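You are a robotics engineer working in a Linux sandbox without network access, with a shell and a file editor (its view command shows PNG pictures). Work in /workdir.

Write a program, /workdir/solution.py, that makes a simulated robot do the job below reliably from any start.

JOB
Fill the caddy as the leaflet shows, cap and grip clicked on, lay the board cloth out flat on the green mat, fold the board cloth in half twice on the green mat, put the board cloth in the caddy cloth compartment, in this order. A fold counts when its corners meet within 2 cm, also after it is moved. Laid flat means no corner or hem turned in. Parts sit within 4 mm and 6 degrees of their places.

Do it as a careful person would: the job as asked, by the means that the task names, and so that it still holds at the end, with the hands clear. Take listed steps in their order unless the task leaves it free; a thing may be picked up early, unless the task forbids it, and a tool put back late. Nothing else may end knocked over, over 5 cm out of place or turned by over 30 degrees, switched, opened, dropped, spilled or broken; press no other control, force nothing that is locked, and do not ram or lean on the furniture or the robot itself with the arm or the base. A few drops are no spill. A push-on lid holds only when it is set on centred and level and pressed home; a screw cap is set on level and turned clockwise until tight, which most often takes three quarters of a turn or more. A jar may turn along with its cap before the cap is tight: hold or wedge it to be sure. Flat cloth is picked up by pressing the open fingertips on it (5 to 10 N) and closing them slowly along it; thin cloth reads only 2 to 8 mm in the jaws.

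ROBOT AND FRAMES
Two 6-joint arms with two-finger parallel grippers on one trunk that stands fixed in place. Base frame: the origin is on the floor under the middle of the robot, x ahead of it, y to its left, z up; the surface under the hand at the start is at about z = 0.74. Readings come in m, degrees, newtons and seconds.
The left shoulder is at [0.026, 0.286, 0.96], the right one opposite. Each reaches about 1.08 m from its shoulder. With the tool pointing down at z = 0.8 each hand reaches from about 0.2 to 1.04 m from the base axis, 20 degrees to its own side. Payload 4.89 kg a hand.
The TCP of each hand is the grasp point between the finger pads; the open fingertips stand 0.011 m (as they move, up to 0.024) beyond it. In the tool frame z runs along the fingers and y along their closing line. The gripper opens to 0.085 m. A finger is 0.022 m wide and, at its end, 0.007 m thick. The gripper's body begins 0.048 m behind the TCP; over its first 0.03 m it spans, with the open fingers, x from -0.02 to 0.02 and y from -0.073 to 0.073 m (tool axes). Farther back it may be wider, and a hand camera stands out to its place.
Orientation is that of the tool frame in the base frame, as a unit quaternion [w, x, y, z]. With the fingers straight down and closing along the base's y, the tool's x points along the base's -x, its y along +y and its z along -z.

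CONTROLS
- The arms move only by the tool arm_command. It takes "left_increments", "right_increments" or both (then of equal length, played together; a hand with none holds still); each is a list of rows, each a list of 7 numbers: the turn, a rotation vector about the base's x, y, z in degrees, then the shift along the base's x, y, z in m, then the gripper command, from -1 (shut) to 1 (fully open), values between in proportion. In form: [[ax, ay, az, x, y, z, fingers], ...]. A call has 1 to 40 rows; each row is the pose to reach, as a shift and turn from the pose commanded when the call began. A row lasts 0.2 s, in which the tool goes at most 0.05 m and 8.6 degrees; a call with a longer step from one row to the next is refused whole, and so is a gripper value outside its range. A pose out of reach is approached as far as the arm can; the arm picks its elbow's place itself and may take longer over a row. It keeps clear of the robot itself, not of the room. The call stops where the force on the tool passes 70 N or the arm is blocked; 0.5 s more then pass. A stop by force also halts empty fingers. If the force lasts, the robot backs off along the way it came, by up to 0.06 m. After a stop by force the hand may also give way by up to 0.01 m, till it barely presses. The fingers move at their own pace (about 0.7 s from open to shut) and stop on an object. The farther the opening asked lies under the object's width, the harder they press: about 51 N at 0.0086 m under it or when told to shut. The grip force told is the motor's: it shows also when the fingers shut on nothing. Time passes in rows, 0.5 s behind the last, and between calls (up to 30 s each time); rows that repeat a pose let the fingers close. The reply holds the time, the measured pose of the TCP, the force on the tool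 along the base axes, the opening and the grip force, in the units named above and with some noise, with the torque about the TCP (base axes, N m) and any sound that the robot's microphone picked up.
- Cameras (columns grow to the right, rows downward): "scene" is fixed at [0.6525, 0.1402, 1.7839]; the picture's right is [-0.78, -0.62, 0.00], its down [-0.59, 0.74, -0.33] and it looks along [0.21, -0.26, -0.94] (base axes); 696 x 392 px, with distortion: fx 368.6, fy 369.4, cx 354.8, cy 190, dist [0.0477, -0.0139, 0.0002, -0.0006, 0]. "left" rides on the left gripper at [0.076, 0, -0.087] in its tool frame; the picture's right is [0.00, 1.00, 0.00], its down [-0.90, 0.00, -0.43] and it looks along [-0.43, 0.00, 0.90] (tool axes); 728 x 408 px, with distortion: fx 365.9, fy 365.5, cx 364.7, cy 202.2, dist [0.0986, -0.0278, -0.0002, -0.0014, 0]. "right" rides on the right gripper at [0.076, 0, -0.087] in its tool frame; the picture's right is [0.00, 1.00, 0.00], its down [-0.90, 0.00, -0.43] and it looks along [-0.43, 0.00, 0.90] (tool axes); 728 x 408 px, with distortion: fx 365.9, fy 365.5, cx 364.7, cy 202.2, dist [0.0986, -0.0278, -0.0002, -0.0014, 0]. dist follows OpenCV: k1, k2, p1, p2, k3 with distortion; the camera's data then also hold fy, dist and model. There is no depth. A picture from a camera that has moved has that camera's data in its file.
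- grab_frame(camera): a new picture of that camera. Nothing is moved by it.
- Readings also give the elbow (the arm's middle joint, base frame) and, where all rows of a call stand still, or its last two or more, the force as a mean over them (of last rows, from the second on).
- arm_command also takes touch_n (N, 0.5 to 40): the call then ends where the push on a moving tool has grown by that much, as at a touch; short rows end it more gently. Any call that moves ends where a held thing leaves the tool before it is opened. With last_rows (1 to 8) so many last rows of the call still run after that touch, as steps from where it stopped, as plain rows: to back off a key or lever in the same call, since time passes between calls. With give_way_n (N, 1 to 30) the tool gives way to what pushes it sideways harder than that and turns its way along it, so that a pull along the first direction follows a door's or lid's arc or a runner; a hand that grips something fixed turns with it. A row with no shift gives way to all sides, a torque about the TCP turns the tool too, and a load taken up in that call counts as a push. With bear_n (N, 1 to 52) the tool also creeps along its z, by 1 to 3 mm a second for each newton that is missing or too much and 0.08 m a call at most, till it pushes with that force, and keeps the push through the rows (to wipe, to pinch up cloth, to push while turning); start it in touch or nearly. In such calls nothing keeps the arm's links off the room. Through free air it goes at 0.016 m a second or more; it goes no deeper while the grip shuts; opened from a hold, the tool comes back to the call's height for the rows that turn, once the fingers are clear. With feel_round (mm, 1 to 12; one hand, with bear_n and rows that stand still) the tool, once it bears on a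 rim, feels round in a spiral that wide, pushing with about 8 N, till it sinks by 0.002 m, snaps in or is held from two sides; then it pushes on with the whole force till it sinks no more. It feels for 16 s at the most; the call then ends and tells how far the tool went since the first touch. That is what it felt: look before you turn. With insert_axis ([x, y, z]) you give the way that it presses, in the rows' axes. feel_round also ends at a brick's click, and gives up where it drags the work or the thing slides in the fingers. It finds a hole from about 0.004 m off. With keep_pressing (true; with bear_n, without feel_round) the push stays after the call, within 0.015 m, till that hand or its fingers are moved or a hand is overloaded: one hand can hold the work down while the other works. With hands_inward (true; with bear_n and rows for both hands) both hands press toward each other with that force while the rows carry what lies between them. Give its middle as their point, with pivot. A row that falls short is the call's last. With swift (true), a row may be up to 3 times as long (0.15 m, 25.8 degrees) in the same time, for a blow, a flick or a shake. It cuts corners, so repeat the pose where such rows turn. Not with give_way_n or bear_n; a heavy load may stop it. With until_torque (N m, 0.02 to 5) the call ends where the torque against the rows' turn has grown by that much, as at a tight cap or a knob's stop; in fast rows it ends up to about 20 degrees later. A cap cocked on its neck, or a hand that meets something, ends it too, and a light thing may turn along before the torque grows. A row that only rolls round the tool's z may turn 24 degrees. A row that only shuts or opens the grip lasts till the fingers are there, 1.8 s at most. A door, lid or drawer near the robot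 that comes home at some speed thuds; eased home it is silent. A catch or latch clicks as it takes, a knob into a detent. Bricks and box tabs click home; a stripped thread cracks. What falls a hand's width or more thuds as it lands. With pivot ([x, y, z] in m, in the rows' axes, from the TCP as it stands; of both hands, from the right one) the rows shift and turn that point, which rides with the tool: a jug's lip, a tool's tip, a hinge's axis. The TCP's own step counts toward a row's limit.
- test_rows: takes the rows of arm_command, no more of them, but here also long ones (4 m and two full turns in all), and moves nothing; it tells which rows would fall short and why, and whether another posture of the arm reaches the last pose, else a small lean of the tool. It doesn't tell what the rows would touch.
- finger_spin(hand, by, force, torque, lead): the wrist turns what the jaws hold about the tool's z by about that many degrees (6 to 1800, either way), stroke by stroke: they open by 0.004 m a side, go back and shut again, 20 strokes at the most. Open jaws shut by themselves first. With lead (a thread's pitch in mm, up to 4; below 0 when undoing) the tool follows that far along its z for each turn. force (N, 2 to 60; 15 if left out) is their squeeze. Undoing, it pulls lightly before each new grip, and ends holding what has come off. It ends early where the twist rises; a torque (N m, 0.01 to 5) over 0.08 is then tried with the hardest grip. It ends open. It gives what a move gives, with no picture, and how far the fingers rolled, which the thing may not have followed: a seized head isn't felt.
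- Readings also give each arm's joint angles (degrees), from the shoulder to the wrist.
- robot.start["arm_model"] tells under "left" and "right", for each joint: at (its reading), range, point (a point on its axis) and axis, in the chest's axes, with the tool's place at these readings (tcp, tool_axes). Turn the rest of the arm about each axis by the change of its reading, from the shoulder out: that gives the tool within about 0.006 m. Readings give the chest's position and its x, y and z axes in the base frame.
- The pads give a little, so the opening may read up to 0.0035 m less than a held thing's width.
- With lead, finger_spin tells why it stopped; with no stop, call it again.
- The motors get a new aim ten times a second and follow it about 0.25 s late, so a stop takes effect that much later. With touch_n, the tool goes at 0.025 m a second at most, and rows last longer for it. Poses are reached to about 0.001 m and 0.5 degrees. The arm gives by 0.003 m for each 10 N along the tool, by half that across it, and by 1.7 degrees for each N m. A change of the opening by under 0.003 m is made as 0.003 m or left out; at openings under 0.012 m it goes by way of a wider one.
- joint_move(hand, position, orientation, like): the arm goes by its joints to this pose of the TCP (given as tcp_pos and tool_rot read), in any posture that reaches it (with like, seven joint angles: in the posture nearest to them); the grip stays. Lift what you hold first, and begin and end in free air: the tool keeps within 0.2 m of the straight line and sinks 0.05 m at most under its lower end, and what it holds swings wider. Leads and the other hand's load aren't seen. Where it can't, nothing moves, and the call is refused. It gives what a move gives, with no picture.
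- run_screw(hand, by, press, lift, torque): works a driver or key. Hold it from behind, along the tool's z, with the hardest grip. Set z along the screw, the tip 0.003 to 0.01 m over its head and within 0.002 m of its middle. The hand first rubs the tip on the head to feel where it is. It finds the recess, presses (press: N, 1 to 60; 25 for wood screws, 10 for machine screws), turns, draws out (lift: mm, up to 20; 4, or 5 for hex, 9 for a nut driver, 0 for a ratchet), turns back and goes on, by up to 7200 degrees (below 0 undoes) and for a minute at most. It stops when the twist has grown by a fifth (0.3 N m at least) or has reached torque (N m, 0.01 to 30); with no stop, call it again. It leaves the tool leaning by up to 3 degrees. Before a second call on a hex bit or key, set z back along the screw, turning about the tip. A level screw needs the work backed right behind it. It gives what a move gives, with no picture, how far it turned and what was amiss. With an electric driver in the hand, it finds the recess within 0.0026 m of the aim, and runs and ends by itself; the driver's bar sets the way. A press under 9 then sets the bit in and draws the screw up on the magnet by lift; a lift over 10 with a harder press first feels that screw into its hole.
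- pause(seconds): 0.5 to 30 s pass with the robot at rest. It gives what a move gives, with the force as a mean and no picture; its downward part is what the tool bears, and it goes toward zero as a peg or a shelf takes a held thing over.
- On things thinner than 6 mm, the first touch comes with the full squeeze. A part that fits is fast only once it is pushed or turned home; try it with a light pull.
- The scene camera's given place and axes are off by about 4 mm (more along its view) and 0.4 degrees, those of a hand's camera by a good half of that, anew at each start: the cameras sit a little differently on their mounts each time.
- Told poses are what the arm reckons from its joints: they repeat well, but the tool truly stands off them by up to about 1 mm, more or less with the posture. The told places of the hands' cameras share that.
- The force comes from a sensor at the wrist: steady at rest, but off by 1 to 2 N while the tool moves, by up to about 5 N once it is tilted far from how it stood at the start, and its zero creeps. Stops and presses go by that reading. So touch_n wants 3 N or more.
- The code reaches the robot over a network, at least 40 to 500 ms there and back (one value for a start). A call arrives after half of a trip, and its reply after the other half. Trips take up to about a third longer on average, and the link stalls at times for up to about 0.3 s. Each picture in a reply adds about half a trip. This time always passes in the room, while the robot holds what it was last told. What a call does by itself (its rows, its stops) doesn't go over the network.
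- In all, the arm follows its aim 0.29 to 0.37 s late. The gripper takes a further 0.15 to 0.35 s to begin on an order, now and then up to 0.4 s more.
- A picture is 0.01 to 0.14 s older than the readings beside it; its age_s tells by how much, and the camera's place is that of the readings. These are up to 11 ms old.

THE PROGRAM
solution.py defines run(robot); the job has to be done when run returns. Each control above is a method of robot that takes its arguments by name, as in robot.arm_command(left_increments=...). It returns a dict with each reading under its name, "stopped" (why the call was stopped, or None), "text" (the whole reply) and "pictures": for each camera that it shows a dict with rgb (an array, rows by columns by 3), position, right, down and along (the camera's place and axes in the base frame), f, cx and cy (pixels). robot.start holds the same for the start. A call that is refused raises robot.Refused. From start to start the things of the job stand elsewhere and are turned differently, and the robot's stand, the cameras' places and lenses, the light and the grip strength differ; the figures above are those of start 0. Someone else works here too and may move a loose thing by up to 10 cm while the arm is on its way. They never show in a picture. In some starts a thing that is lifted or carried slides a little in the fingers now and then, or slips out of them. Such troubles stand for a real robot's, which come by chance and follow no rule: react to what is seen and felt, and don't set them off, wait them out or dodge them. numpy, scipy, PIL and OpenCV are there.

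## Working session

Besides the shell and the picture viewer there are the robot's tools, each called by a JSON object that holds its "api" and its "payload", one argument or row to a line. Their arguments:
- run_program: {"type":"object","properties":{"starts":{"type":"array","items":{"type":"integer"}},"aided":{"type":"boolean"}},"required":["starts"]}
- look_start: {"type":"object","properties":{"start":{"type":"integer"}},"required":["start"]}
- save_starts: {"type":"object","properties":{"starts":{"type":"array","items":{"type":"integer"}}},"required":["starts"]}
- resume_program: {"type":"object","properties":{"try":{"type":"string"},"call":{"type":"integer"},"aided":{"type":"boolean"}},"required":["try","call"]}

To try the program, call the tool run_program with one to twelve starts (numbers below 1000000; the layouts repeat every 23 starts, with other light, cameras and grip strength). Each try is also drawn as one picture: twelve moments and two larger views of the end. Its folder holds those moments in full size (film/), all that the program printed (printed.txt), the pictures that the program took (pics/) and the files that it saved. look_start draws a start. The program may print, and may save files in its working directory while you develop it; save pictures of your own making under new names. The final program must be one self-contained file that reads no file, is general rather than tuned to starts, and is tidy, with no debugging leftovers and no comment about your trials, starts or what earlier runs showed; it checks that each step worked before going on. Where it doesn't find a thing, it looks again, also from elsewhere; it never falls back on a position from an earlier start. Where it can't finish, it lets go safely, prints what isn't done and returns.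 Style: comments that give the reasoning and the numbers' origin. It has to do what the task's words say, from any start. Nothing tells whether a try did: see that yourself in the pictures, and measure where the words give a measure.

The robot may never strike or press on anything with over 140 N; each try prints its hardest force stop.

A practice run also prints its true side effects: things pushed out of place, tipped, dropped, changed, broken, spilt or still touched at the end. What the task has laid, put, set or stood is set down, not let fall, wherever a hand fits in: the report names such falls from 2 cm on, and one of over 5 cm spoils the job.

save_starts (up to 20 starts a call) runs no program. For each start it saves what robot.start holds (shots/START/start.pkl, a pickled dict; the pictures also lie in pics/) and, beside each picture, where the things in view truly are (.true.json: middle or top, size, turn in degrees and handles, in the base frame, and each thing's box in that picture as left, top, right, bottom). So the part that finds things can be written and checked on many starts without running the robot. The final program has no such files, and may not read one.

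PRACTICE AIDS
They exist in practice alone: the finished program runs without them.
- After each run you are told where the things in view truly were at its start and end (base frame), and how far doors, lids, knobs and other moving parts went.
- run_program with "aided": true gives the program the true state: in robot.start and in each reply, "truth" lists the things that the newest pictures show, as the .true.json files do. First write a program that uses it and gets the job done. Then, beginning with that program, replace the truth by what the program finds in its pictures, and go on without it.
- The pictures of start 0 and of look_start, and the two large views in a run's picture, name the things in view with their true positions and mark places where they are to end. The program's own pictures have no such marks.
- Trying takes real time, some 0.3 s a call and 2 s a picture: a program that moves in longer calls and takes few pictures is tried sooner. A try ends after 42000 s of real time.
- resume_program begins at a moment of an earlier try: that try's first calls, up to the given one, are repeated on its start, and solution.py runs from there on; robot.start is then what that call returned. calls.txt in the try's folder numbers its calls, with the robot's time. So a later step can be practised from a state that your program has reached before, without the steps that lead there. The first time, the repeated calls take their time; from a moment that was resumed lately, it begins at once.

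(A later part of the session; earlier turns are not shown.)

View /workdir/dev/sheet0.png

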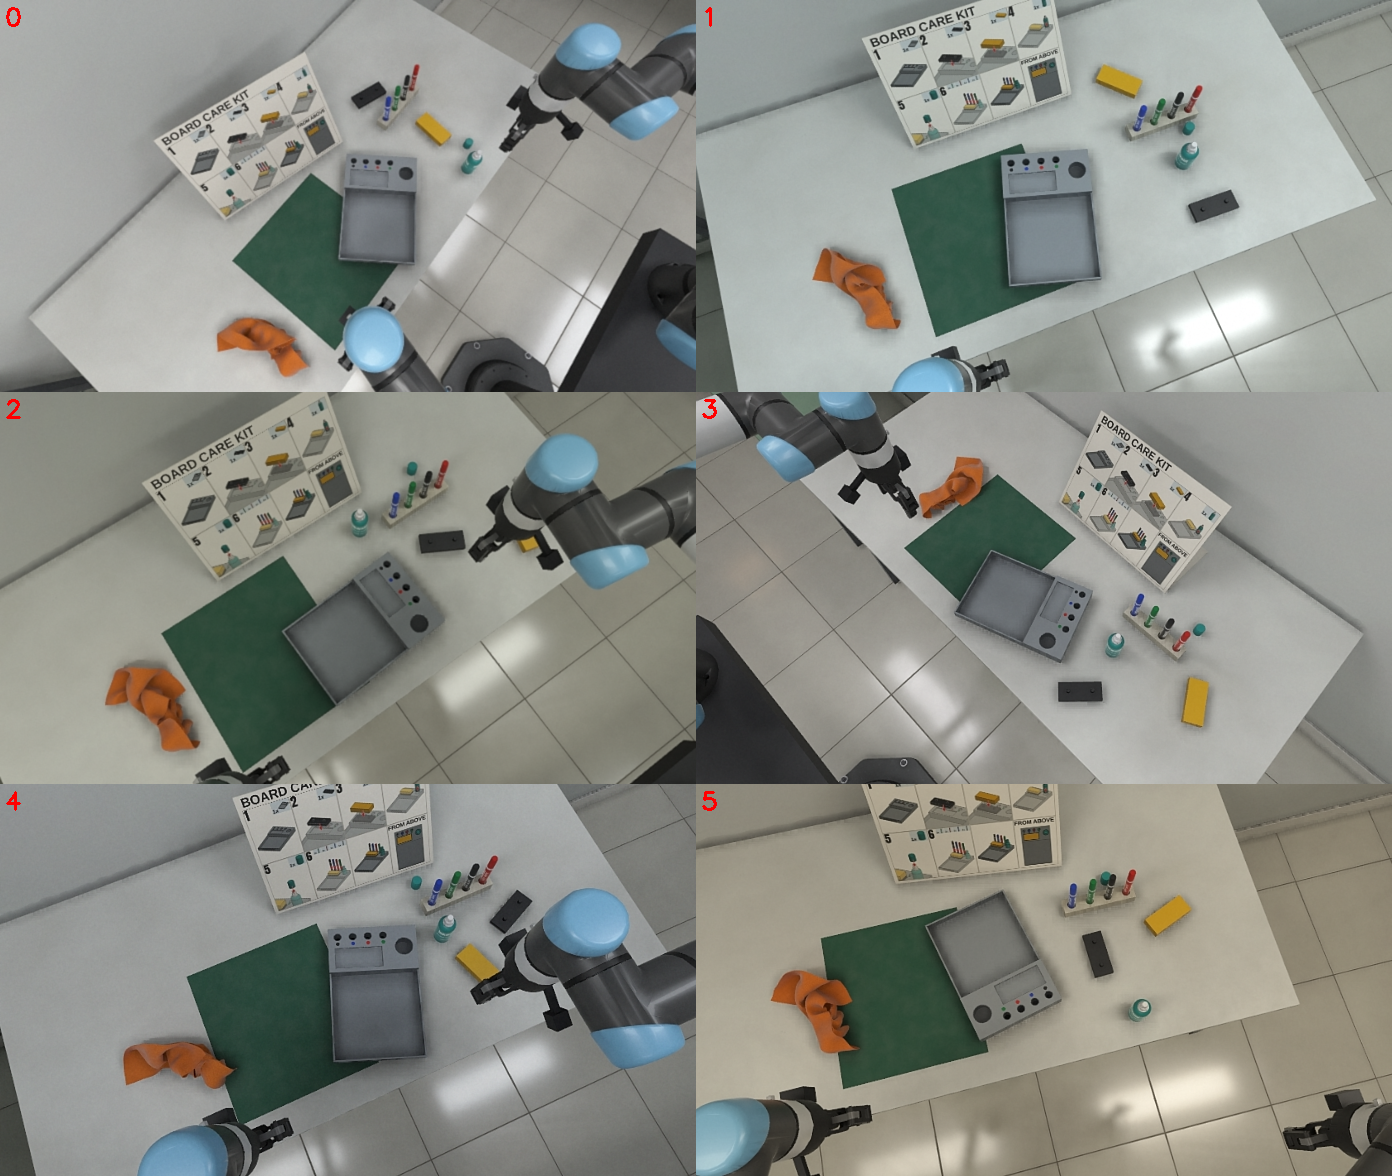

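View /workdir/dev/sheet1.png

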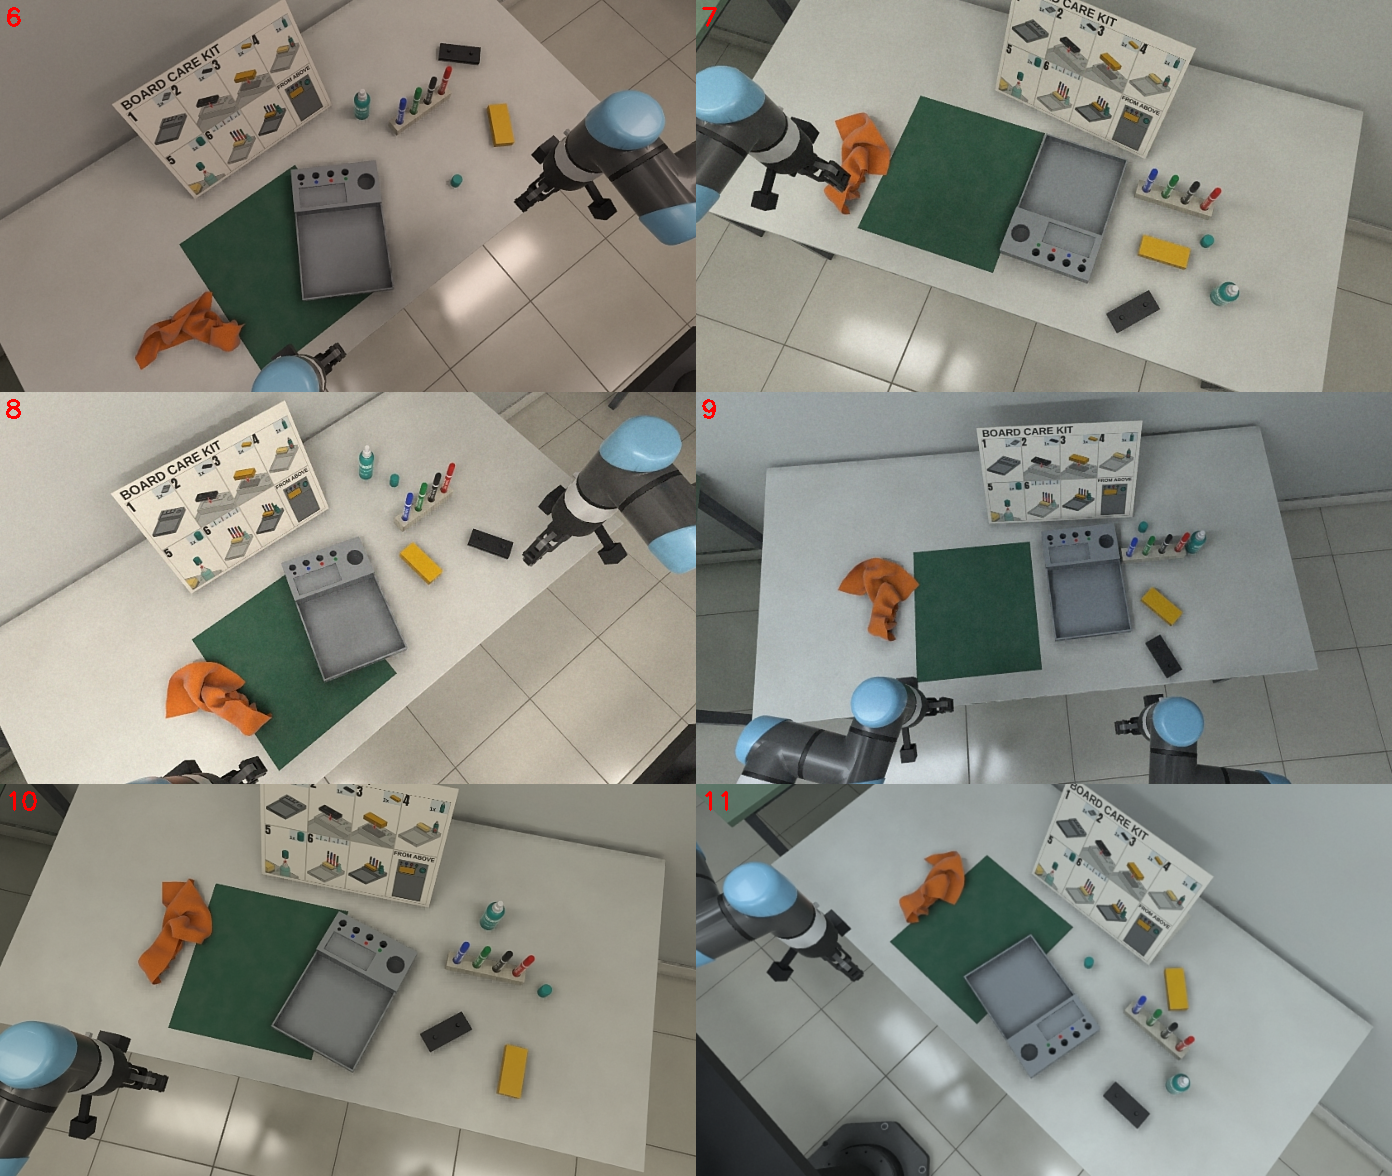

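View /workdir/dev/sheet2.png

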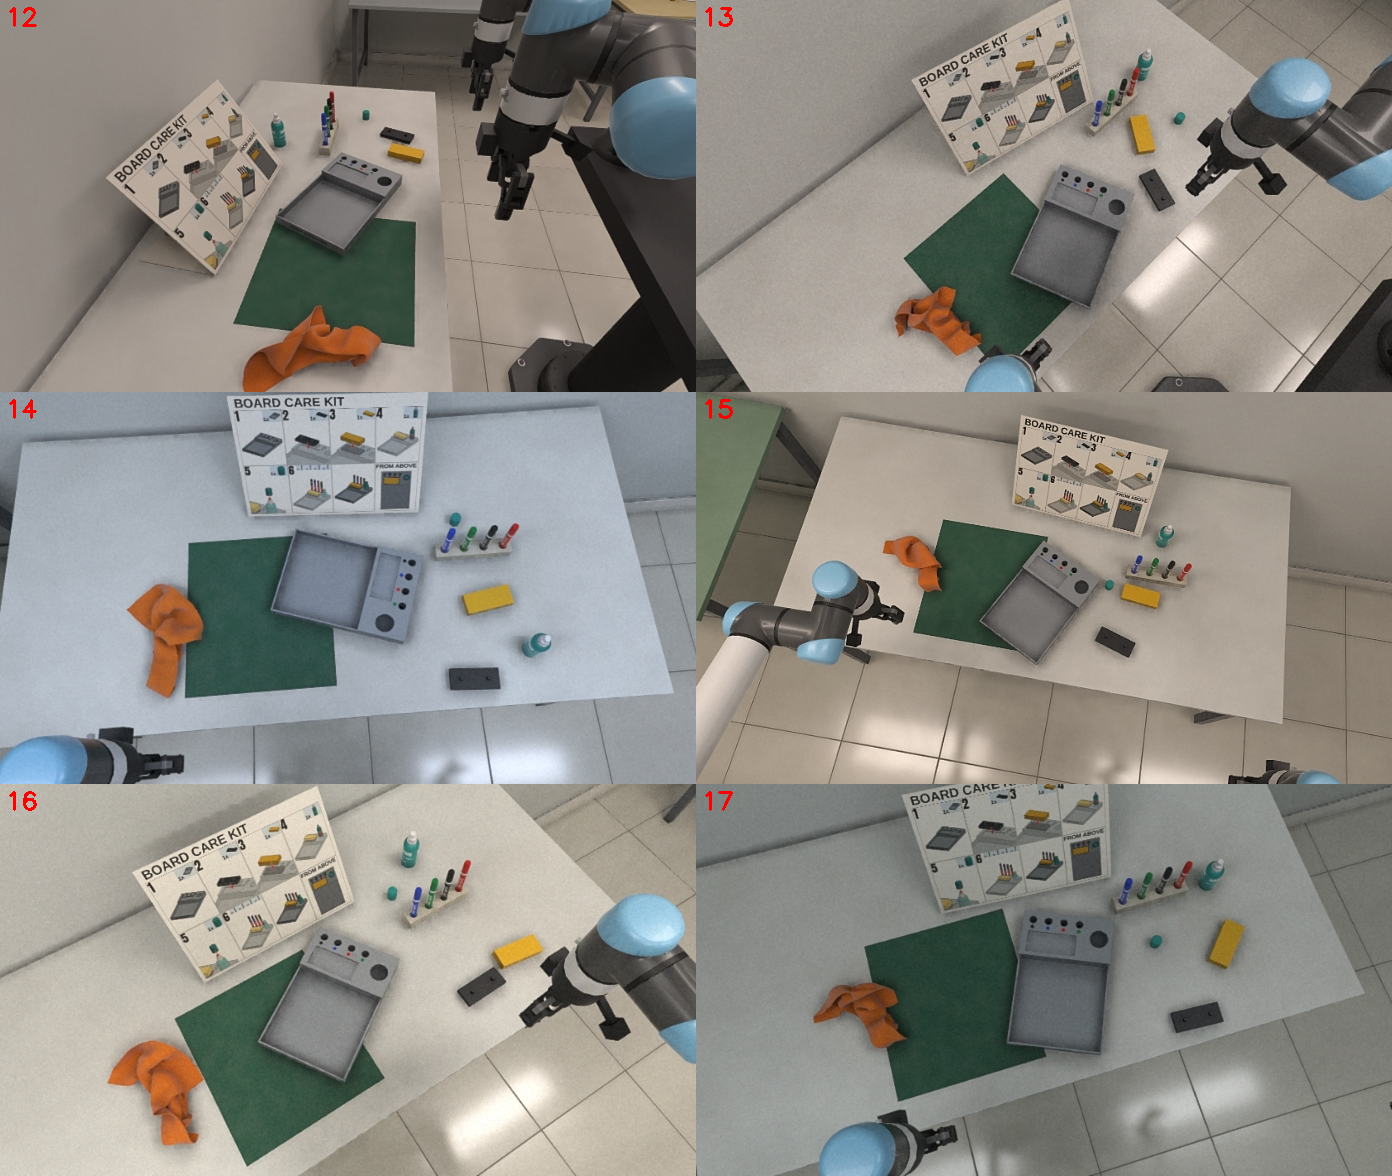

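View /workdir/dev/sheet3.png

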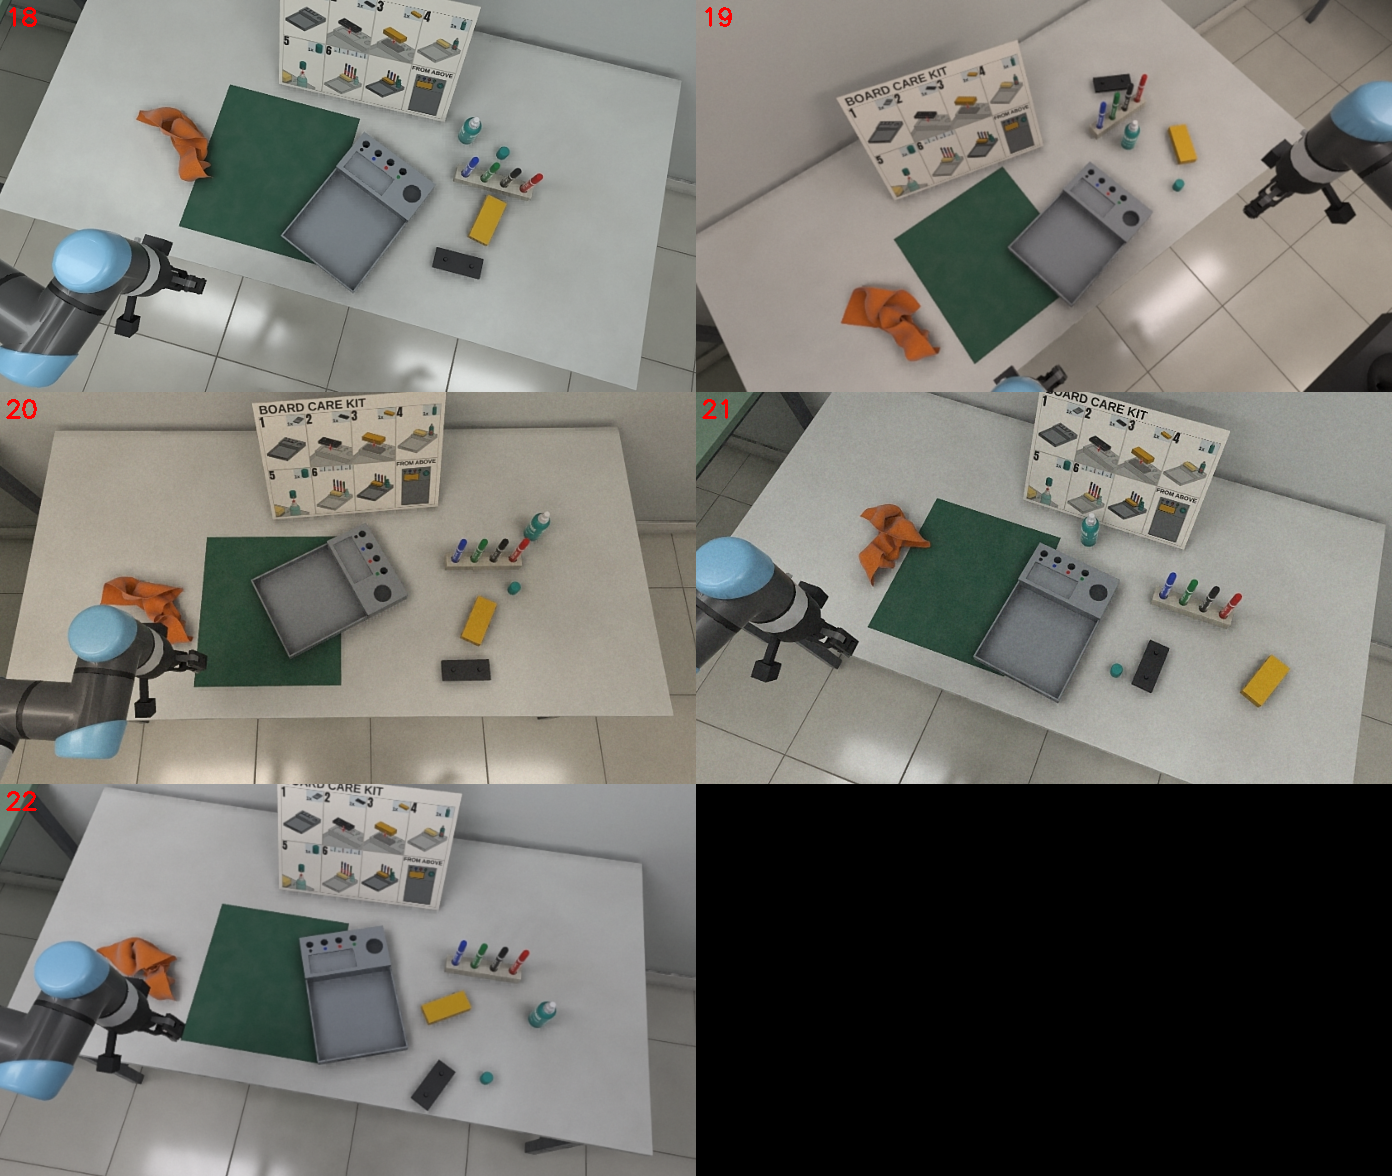

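```bash
cd /workdir; cat > dev/lib0.py <<'E'
import numpy as np, cv2, pickle
from scipy.spatial.transform import Rotation as Rot

def quat_R(q): return Rot.from_quat([q[1],q[2],q[3],q[0]]).as_matrix()
def R_quat(R):
    x,y,z,w=Rot.from_matrix(R).as_quat(); return [float(w),float(x),float(y),float(z)]
DOWN=np.diag([-1.,1.,-1.])
def rz(a): return Rot.from_euler('z',a,degrees=True).as_matrix()
def ry(a): return Rot.from_euler('y',a,degrees=True).as_matrix()
def rx(a): return Rot.from_euler('x',a,degrees=True).as_matrix()
def tool(yaw=0,pitch=0,roll=0):
    # pitch>0: fingers point forward (away from camera side)
    return rz(yaw)@ry(-pitch)@rx(roll)@DOWN
CAM=np.array([0.076,0,-0.087]); ALONG=np.array([-0.43,0,0.903])
class Bot:
    def __init__(s,robot):
        s.r=robot; s.last=robot.start; s.g={'left':1.0,'right':1.0}; s.n=0
    def pos(s,h): return np.array(s.last[h+'_tcp_pos'])
    def rot(s,h): return quat_R(s.last[h+'_tool_rot'])
    def rows(s,h,p,R,g=None,step=0.04,turn=7.5,n=None):
        if g is not None: s.g[h]=g
        d=np.array(p)-s.pos(h); rv=Rot.from_matrix(R@s.rot(h).T).as_rotvec(degrees=True)
        n=n or int(max(1,np.ceil(np.linalg.norm(d)/step),np.ceil(np.linalg.norm(rv)/turn)))
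        return [[*map(float,rv*k/n),*map(float,d*k/n),float(s.g[h])] for k in range(1,n+1)]
    def move(s,h,p,R=None,g=None,step=0.04,hold=0,verbose=False,**kw):
        R=s.rot(h) if R is None else R
        rows=s.rows(h,p,R,g,step)
        rows+= [rows[-1]]*hold
        s.last=s.r.arm_command(**{h+'_increments':rows},**kw)
        if verbose or s.last['stopped']: print(s.last['text'])
        return s.last
    def look(s,h,target,dist,yaw=0,pitch=-25.5):
        R=tool(yaw,pitch); c=np.array(target)-dist*(R@ALONG)
        s.move(h,c-R@CAM,R,hold=1)
        return s.grab(h)
    def grab(s,c):
        r=s.r.grab_frame(camera=c); p=r['pictures'][c]
        return p
E
cat > dev/e1.py <<'E'
def run(robot):
    import time
    b=Bot(robot)
    print([a for a in dir(robot) if not a.startswith('_')])
    r=b.move('right',[0.7,-0.3,1.1],tool(0,0),verbose=True)
    print(r.keys(), r['pictures'].keys())
    r=robot.grab_frame(camera='right'); print(r.keys(), r['text'])
    P={}
    P['leaf']=b.look('right',[1.16,-0.12,0.87],0.36,0,15)
    P['leaf1']=b.look('right',[1.16,-0.02,0.87],0.25,0,15)
    P['leaf2']=b.look('right',[1.16,-0.22,0.87],0.25,0,15)
    P['caddy']=b.look('right',[0.80,-0.16,0.76],0.36,0,-25)
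    P['caddy2']=b.look('right',[0.85,-0.23,0.76],0.22,0,-25)
    P['pens']=b.look('right',[0.945,-0.455,0.80],0.28,0,20)
    P['pad']=b.look('right',[1.045,-0.43,0.76],0.3,0,-20)
    P['grip']=b.look('right',[0.81,-0.456,0.76],0.25,0,-20)
    P['bottle']=b.look('right',[0.67,-0.44,0.80],0.25,0,20)
    b.move('right',[0.5,-0.5,1.1],tool())
    P['cloth']=b.look('left',[0.79,0.314,0.76],0.3,0,-20)
    for k,p in P.items(): cv2.imwrite('v_'+k+'.png',p['rgb'][:,:,::-1])
    pickle.dump(P,open('P.pkl','wb'))
E
cat dev/lib0.py dev/e1.py > solution.py
```

```text
(no output)
```

{"api": "run_program", "payload": {
  "starts": [0],
  "aided": true
}}

```text
start 0: the program ran to its end; ended at 32 s after 23 calls; force stops 0; side effects: none; picture: runs/004_start0/film.png
truly, at the start (base frame, m): kit caddy middle [0.789, -0.145, 0.76], turned -145.0 degrees; kit pen middle [0.945, -0.478, 0.812], turned -90.0 degrees; kit pen middle [0.945, -0.386, 0.812], turned -90.0 degrees; kit pen middle [0.945, -0.524, 0.812], turned -90.0 degrees; kit pen middle [0.945, -0.432, 0.812], turned -90.0 degrees; cleaner bottle middle [0.655, -0.416, 0.798], turned 12.0 degrees; eraser pad middle [1.045, -0.431, 0.751], turned 72.0 degrees; spray cap middle [0.698, -0.48, 0.755], turned 83.0 degrees; eraser grip middle [0.811, -0.456, 0.751], turned -10.0 degrees; board cloth middle [0.79, 0.314, 0.761], its own corners [[0.676, 0.291, 0.743], [0.779, 0.32, 0.741], [0.885, 0.412, 0.741], [0.739, 0.26, 0.794]], 20% lying open; green mat top [0.835, 0.058, 0.742], turned -90.0 degrees; caddy cloth compartment top [0.759, -0.103, 0.746], turned -145.0 degrees
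truly, at the end (base frame, m): kit caddy middle [0.789, -0.145, 0.76], turned -145.0 degrees; kit pen middle [0.945, -0.478, 0.812], turned -90.0 degrees; kit pen middle [0.945, -0.386, 0.812], turned -90.0 degrees; kit pen middle [0.945, -0.524, 0.812], turned -90.0 degrees; kit pen middle [0.945, -0.432, 0.812], turned -90.0 degrees; cleaner bottle middle [0.655, -0.416, 0.798], turned 12.0 degrees; eraser pad middle [1.045, -0.431, 0.751], turned 72.0 degrees; spray cap middle [0.698, -0.48, 0.755], turned 83.0 degrees; eraser grip middle [0.811, -0.456, 0.751], turned -10.0 degrees; board cloth middle [0.79, 0.314, 0.761], its own corners [[0.676, 0.291, 0.743], [0.779, 0.32, 0.741], [0.885, 0.412, 0.741], [0.739, 0.26, 0.794]], 20% lying open; green mat top [0.835, 0.058, 0.742], turned -90.0 degrees; caddy cloth compartment top [0.759, -0.103, 0.746], turned -145.0 degrees
['Refused', 'start']
time: 1.6
left_tcp_pos: [0.6238, 0.1405, 0.9881]
left_tool_rot: [0.0, 0.0, 1.0, 0.0]
left_force: [-0.2, 0.6, -0.1]
left_wrist_torque: [-0.09, -0.03, -0.01]
left_finger_gap: 0.0852
left_grasp_force: 0.0
left_joint angles: [14.1, 19.9, 0.0, 89.4, 109.3, 90.0, 14.1]
left_elbow: [0.1993, 0.378, 1.36]
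right_tcp_pos: [0.6999, -0.2994, 1.0998]
right_tool_rot: [0.0, 0.0, 1.0, -0.001]
right_force: [-0.3, -0.9, -0.1]
right_wrist_torque: [0.13, -0.04, 0.03]
right_finger_gap: 0.0852
right_grasp_force: 0.0
right_joint angles: [-1.1, 20.1, 0.0, 72.4, 92.5, 90.2, -1.2]
right_elbow: [0.2058, -0.416, 1.3591]
right joints allow a turn about the tool's z of: [170.0, -170.0]
chest position: [0.0, 0.0, 0.96]
chest axes: [[1.0, 0.0001, 0.0], [-0.0001, 1.0, 0.0001], [0.0, -0.0001, 1.0]]
dict_keys(['stopped', 'text', 'time', 'left_tcp_pos', 'left_tool_rot', 'left_force', 'left_wrist_torque', 'left_finger_gap', 'left_grasp_force', 'left_joint angles', 'left_elbow', 'right_tcp_pos', 'right_tool_rot', 'right_force', 'right_wrist_torque', 'right_finger_gap', 'right_grasp_force', 'right_joint angles', 'right_elbow', "right joints allow a turn about the tool's z of", 'chest position', 'chest axes', 'truth', 'pictures']) dict_keys([])
dict_keys(['stopped', 'text', 'taken', 'truth', 'pictures']) taken
```

```bash
cd /workdir; ls -R runs/004_start0; cat runs/004_start0/calls.txt; cd runs/004_start0; python3 -c "
import cv2, numpy as np
L=lambda n: cv2.imread('v_'+n+'.png')
cv2.imwrite('/workdir/dev/a.png',np.vstack([cv2.resize(L(n),None,fx=2,fy=2,interpolation=cv2.INTER_CUBIC) for n in ['leaf1','leaf2']]))
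cv2.imwrite('/workdir/dev/b.png',np.vstack([np.hstack([L(a),L(b)]) for a,b in [('leaf','caddy'),('caddy2','pens'),('pad','grip'),('bottle','cloth')]]))
"
```

```text
runs/004_start0:
P.pkl
calls.txt
film
film.png
pics
printed.txt
solution.py
v_bottle.png
v_caddy.png
v_caddy2.png
v_cloth.png
v_grip.png
v_leaf.png
v_leaf1.png
v_leaf2.png
v_pad.png
v_pens.png

runs/004_start0/film:
00_0s.png
01_5s.png
02_5s.png
03_10s.png
04_10s.png
05_16s.png
06_16s.png
07_22s.png
08_22s.png
09_28s.png
10_28s.png
11_32s.png

runs/004_start0/pics:
000_left.json
000_left.png
000_right.json
000_right.png
000_scene.json
000_scene.png
002_right.json
002_right.png
004_right.json
004_right.png
007_right.json
007_right.png
009_right.json
009_right.png
012_right.json
012_right.png
014_right.json
014_right.png
017_right.json
017_right.png
019_right.json
019_right.png
022_right.json
022_right.png
024_right.json
024_right.png
028_left.json
028_left.png
1 1.6 s arm_command
2 2.1 s grab_frame
3 4.9 s arm_command
4 5.3 s grab_frame
5 6.7 s arm_command
6 7.1 s grab_frame
7 8.6 s arm_command
8 9.0 s grab_frame
9 10.5 s arm_command
10 10.9 s grab_frame
11 12.8 s arm_command
12 13.2 s grab_frame
13 16.3 s arm_command
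14 16.8 s grab_frame
15 19.1 s arm_command
16 19.6 s grab_frame
17 21.8 s arm_command
18 22.2 s grab_frame
19 25.0 s arm_command
20 25.5 s grab_frame
21 27.9 s arm_command
22 30.7 s arm_command
23 31.1 s grab_frame
```

View /workdir/dev/a.png

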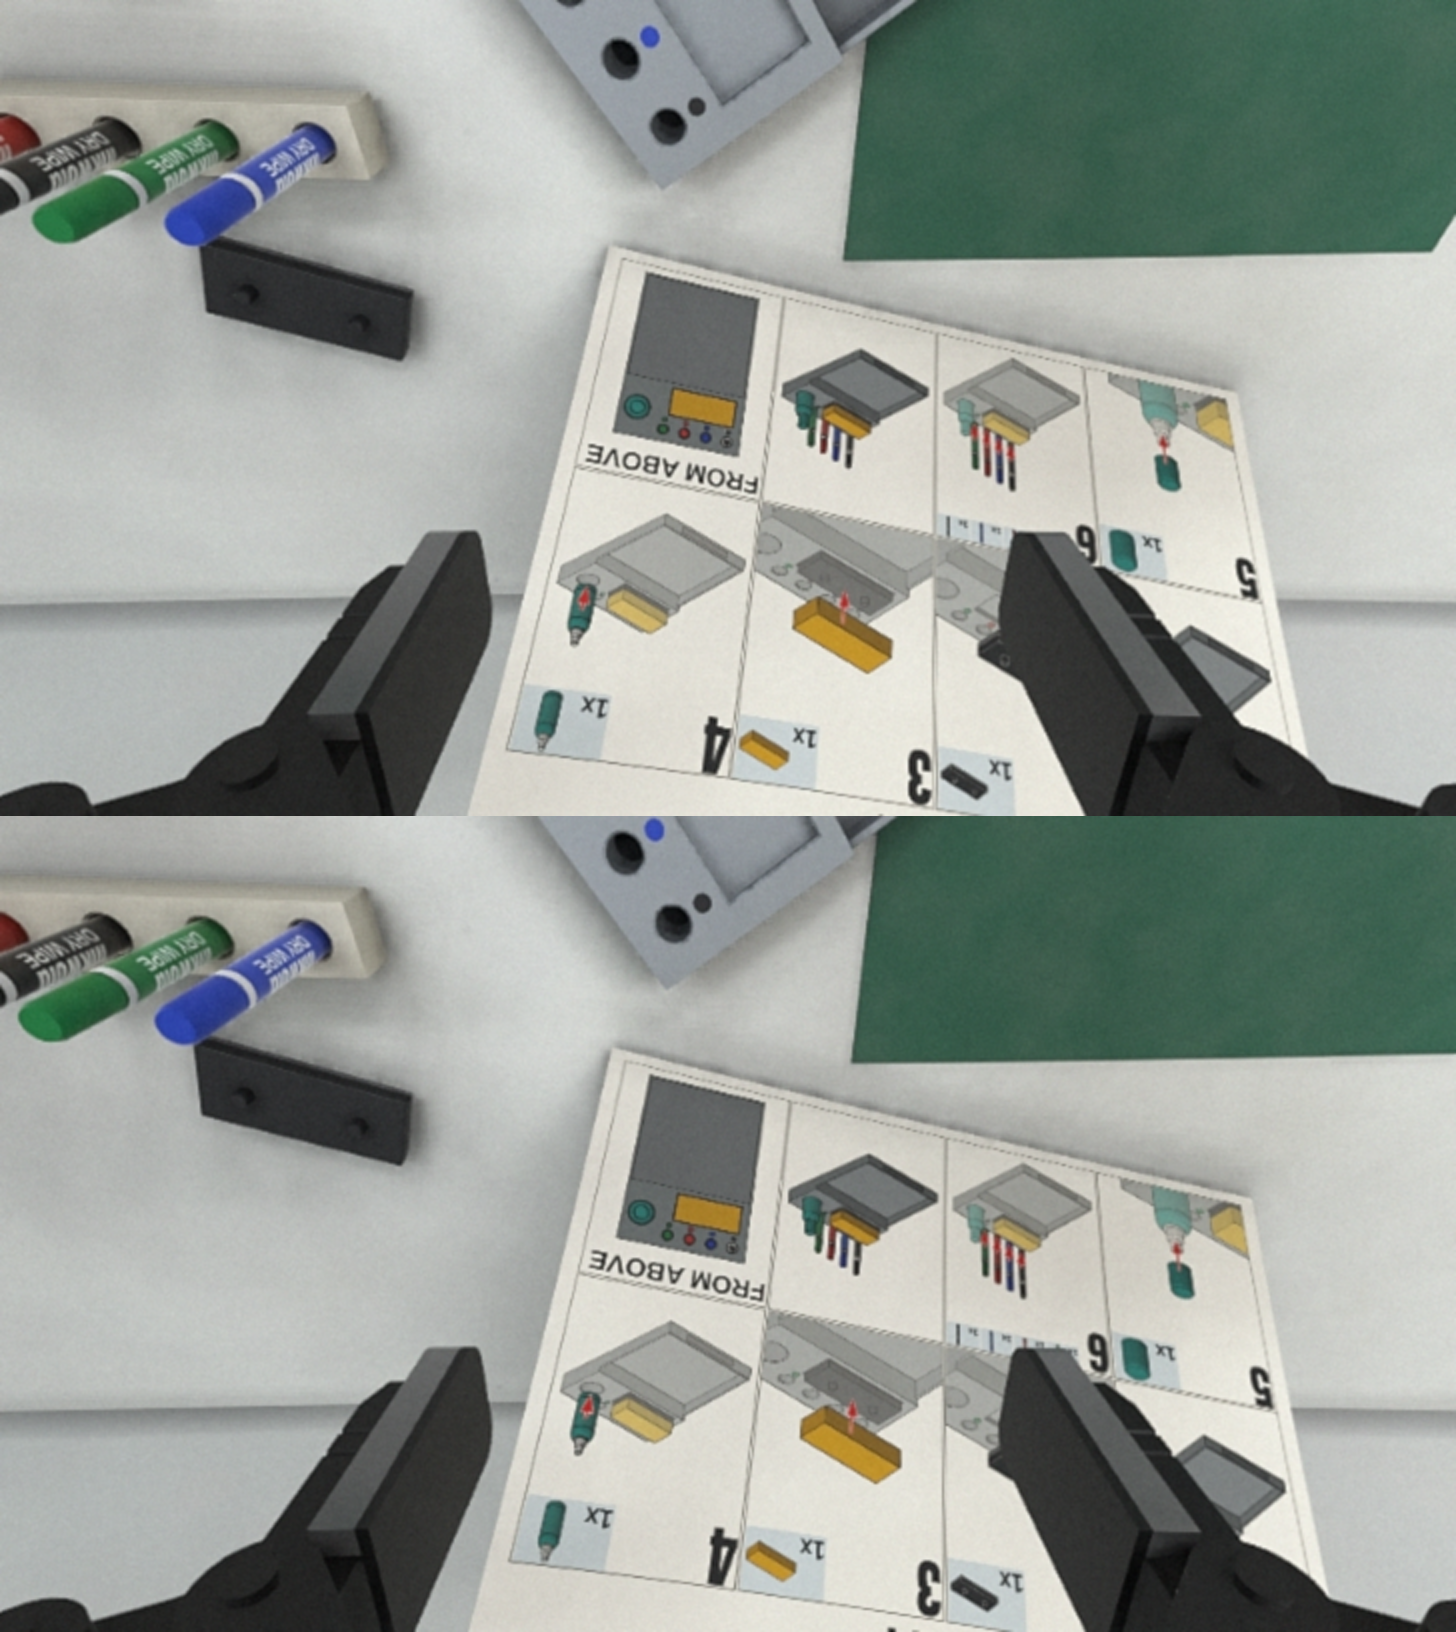

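View /workdir/dev/b.png

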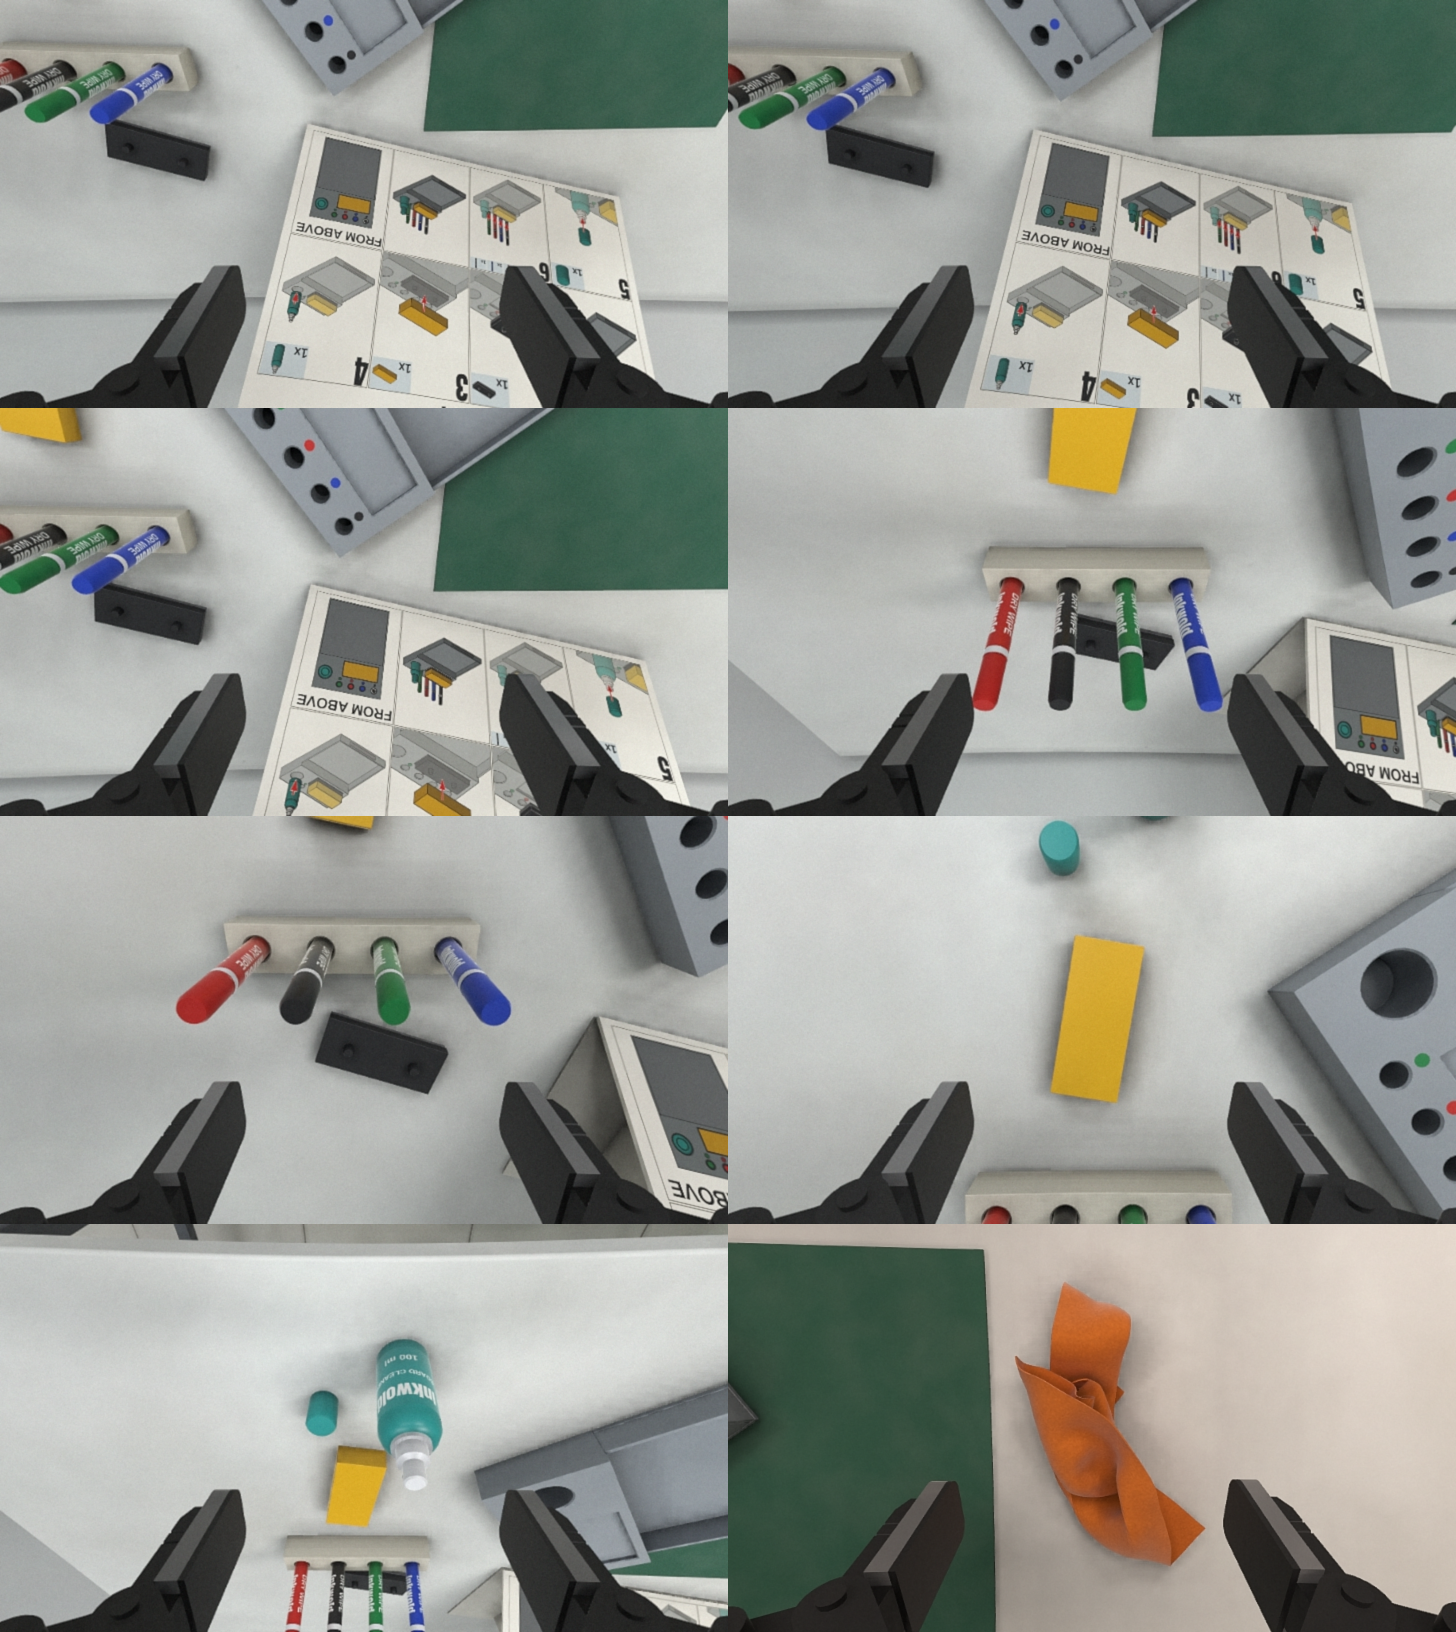

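```bash
cd /workdir/runs/004_start0; for f in pics/*.json; do echo $f $(cut -c1-150 $f); done; cat printed.txt | tail -5
```

```text
pics/000_left.json {"position": [0.547, 0.139, 1.0754], "right": [-0.0011, 1.0, -0.0012], "down": [0.9028, 0.0015, 0.4301], "along": [0.4301, -0.0006, -0.9028], "f": 365
pics/000_right.json {"position": [0.5397, -0.4071, 1.1066], "right": [-0.0021, 1.0, -0.0016], "down": [0.9023, 0.0026, 0.4311], "along": [0.4311, -0.0006, -0.9023], "f":
pics/000_scene.json {"position": [0.6525, 0.1402, 1.7839], "right": [-0.7837, -0.6212, 0.0], "down": [-0.5854, 0.7386, -0.3344], "along": [0.2077, -0.2621, -0.9424], "f":
pics/002_right.json {"position": [0.6233, -0.2996, 1.1861], "right": [-0.002, 1.0, -0.0016], "down": [0.9024, 0.0024, 0.4309], "along": [0.4309, -0.0005, -0.9024], "f": 3
pics/004_right.json {"position": [0.8269, -0.1787, 1.1573], "right": [-0.0005, 1.0, 0.0009], "down": [0.8098, -0.0001, 0.5867], "along": [0.5867, 0.001, -0.8098], "f": 36
pics/007_right.json {"position": [0.8281, -0.1761, 1.1544], "right": [-0.0004, 1.0, 0.0013], "down": [0.8084, -0.0005, 0.5886], "along": [0.5886, 0.0014, -0.8084], "f": 3
pics/009_right.json {"position": [0.8336, -0.1786, 1.1484], "right": [-0.0004, 1.0, -0.0002], "down": [0.8012, 0.0004, 0.5984], "along": [0.5984, 0.0001, -0.8011], "f": 3
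pics/012_right.json {"position": [0.8299, -0.1784, 1.1465], "right": [-0.0005, 1.0, 0.0024], "down": [0.816, -0.001, 0.578], "along": [0.578, 0.0023, -0.816], "f": 365.9,
pics/014_right.json {"position": [0.8279, -0.1879, 1.1196], "right": [0.0001, 1.0, 0.0064], "down": [0.8668, -0.0033, 0.4987], "along": [0.4987, 0.0055, -0.8667], "f": 36
pics/017_right.json {"position": [0.7454, -0.4556, 0.9962], "right": [-0.006, 1.0, -0.0009], "down": [0.7023, 0.0049, 0.7119], "along": [0.7119, 0.0036, -0.7023], "f": 36
pics/019_right.json {"position": [0.8772, -0.4424, 1.0326], "right": [-0.0051, 1.0, -0.004], "down": [0.9046, 0.0063, 0.4262], "along": [0.4262, -0.0015, -0.9046], "f": 3
pics/022_right.json {"position": [0.7848, -0.4563, 1.0093], "right": [0.0026, 1.0, 0.0028], "down": [0.9949, -0.0028, 0.1008], "along": [0.1008, 0.0026, -0.9949], "f": 36
pics/024_right.json {"position": [0.4922, -0.4392, 0.9753], "right": [0.0014, 1.0, -0.0087], "down": [0.7046, 0.0051, 0.7096], "along": [0.7096, -0.0071, -0.7046], "f": 3
pics/028_left.json {"position": [0.7609, 0.3129, 1.059], "right": [-0.0011, 1.0, -0.0038], "down": [0.9952, 0.0014, 0.0978], "along": [0.0978, -0.0037, -0.9952], "f": 36
right joints allow a turn about the tool's z of: [170.0, -170.0]
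chest position: [0.0, 0.0, 0.96]
chest axes: [[1.0, 0.0001, 0.0], [-0.0001, 1.0, 0.0001], [0.0, -0.0001, 1.0]]
dict_keys(['stopped', 'text', 'time', 'left_tcp_pos', 'left_tool_rot', 'left_force', 'left_wrist_torque', 'left_finger_gap', 'left_grasp_force', 'left_joint angles', 'left_elbow', 'right_tcp_pos', 'right_tool_rot', 'right_force', 'right_wrist_torque', 'right_finger_gap', 'right_grasp_force', 'right_joint angles', 'right_elbow', "right joints allow a turn about the tool's z of", 'chest position', 'chest axes', 'truth', 'pictures']) dict_keys([])
dict_keys(['stopped', 'text', 'taken', 'truth', 'pictures']) taken
```

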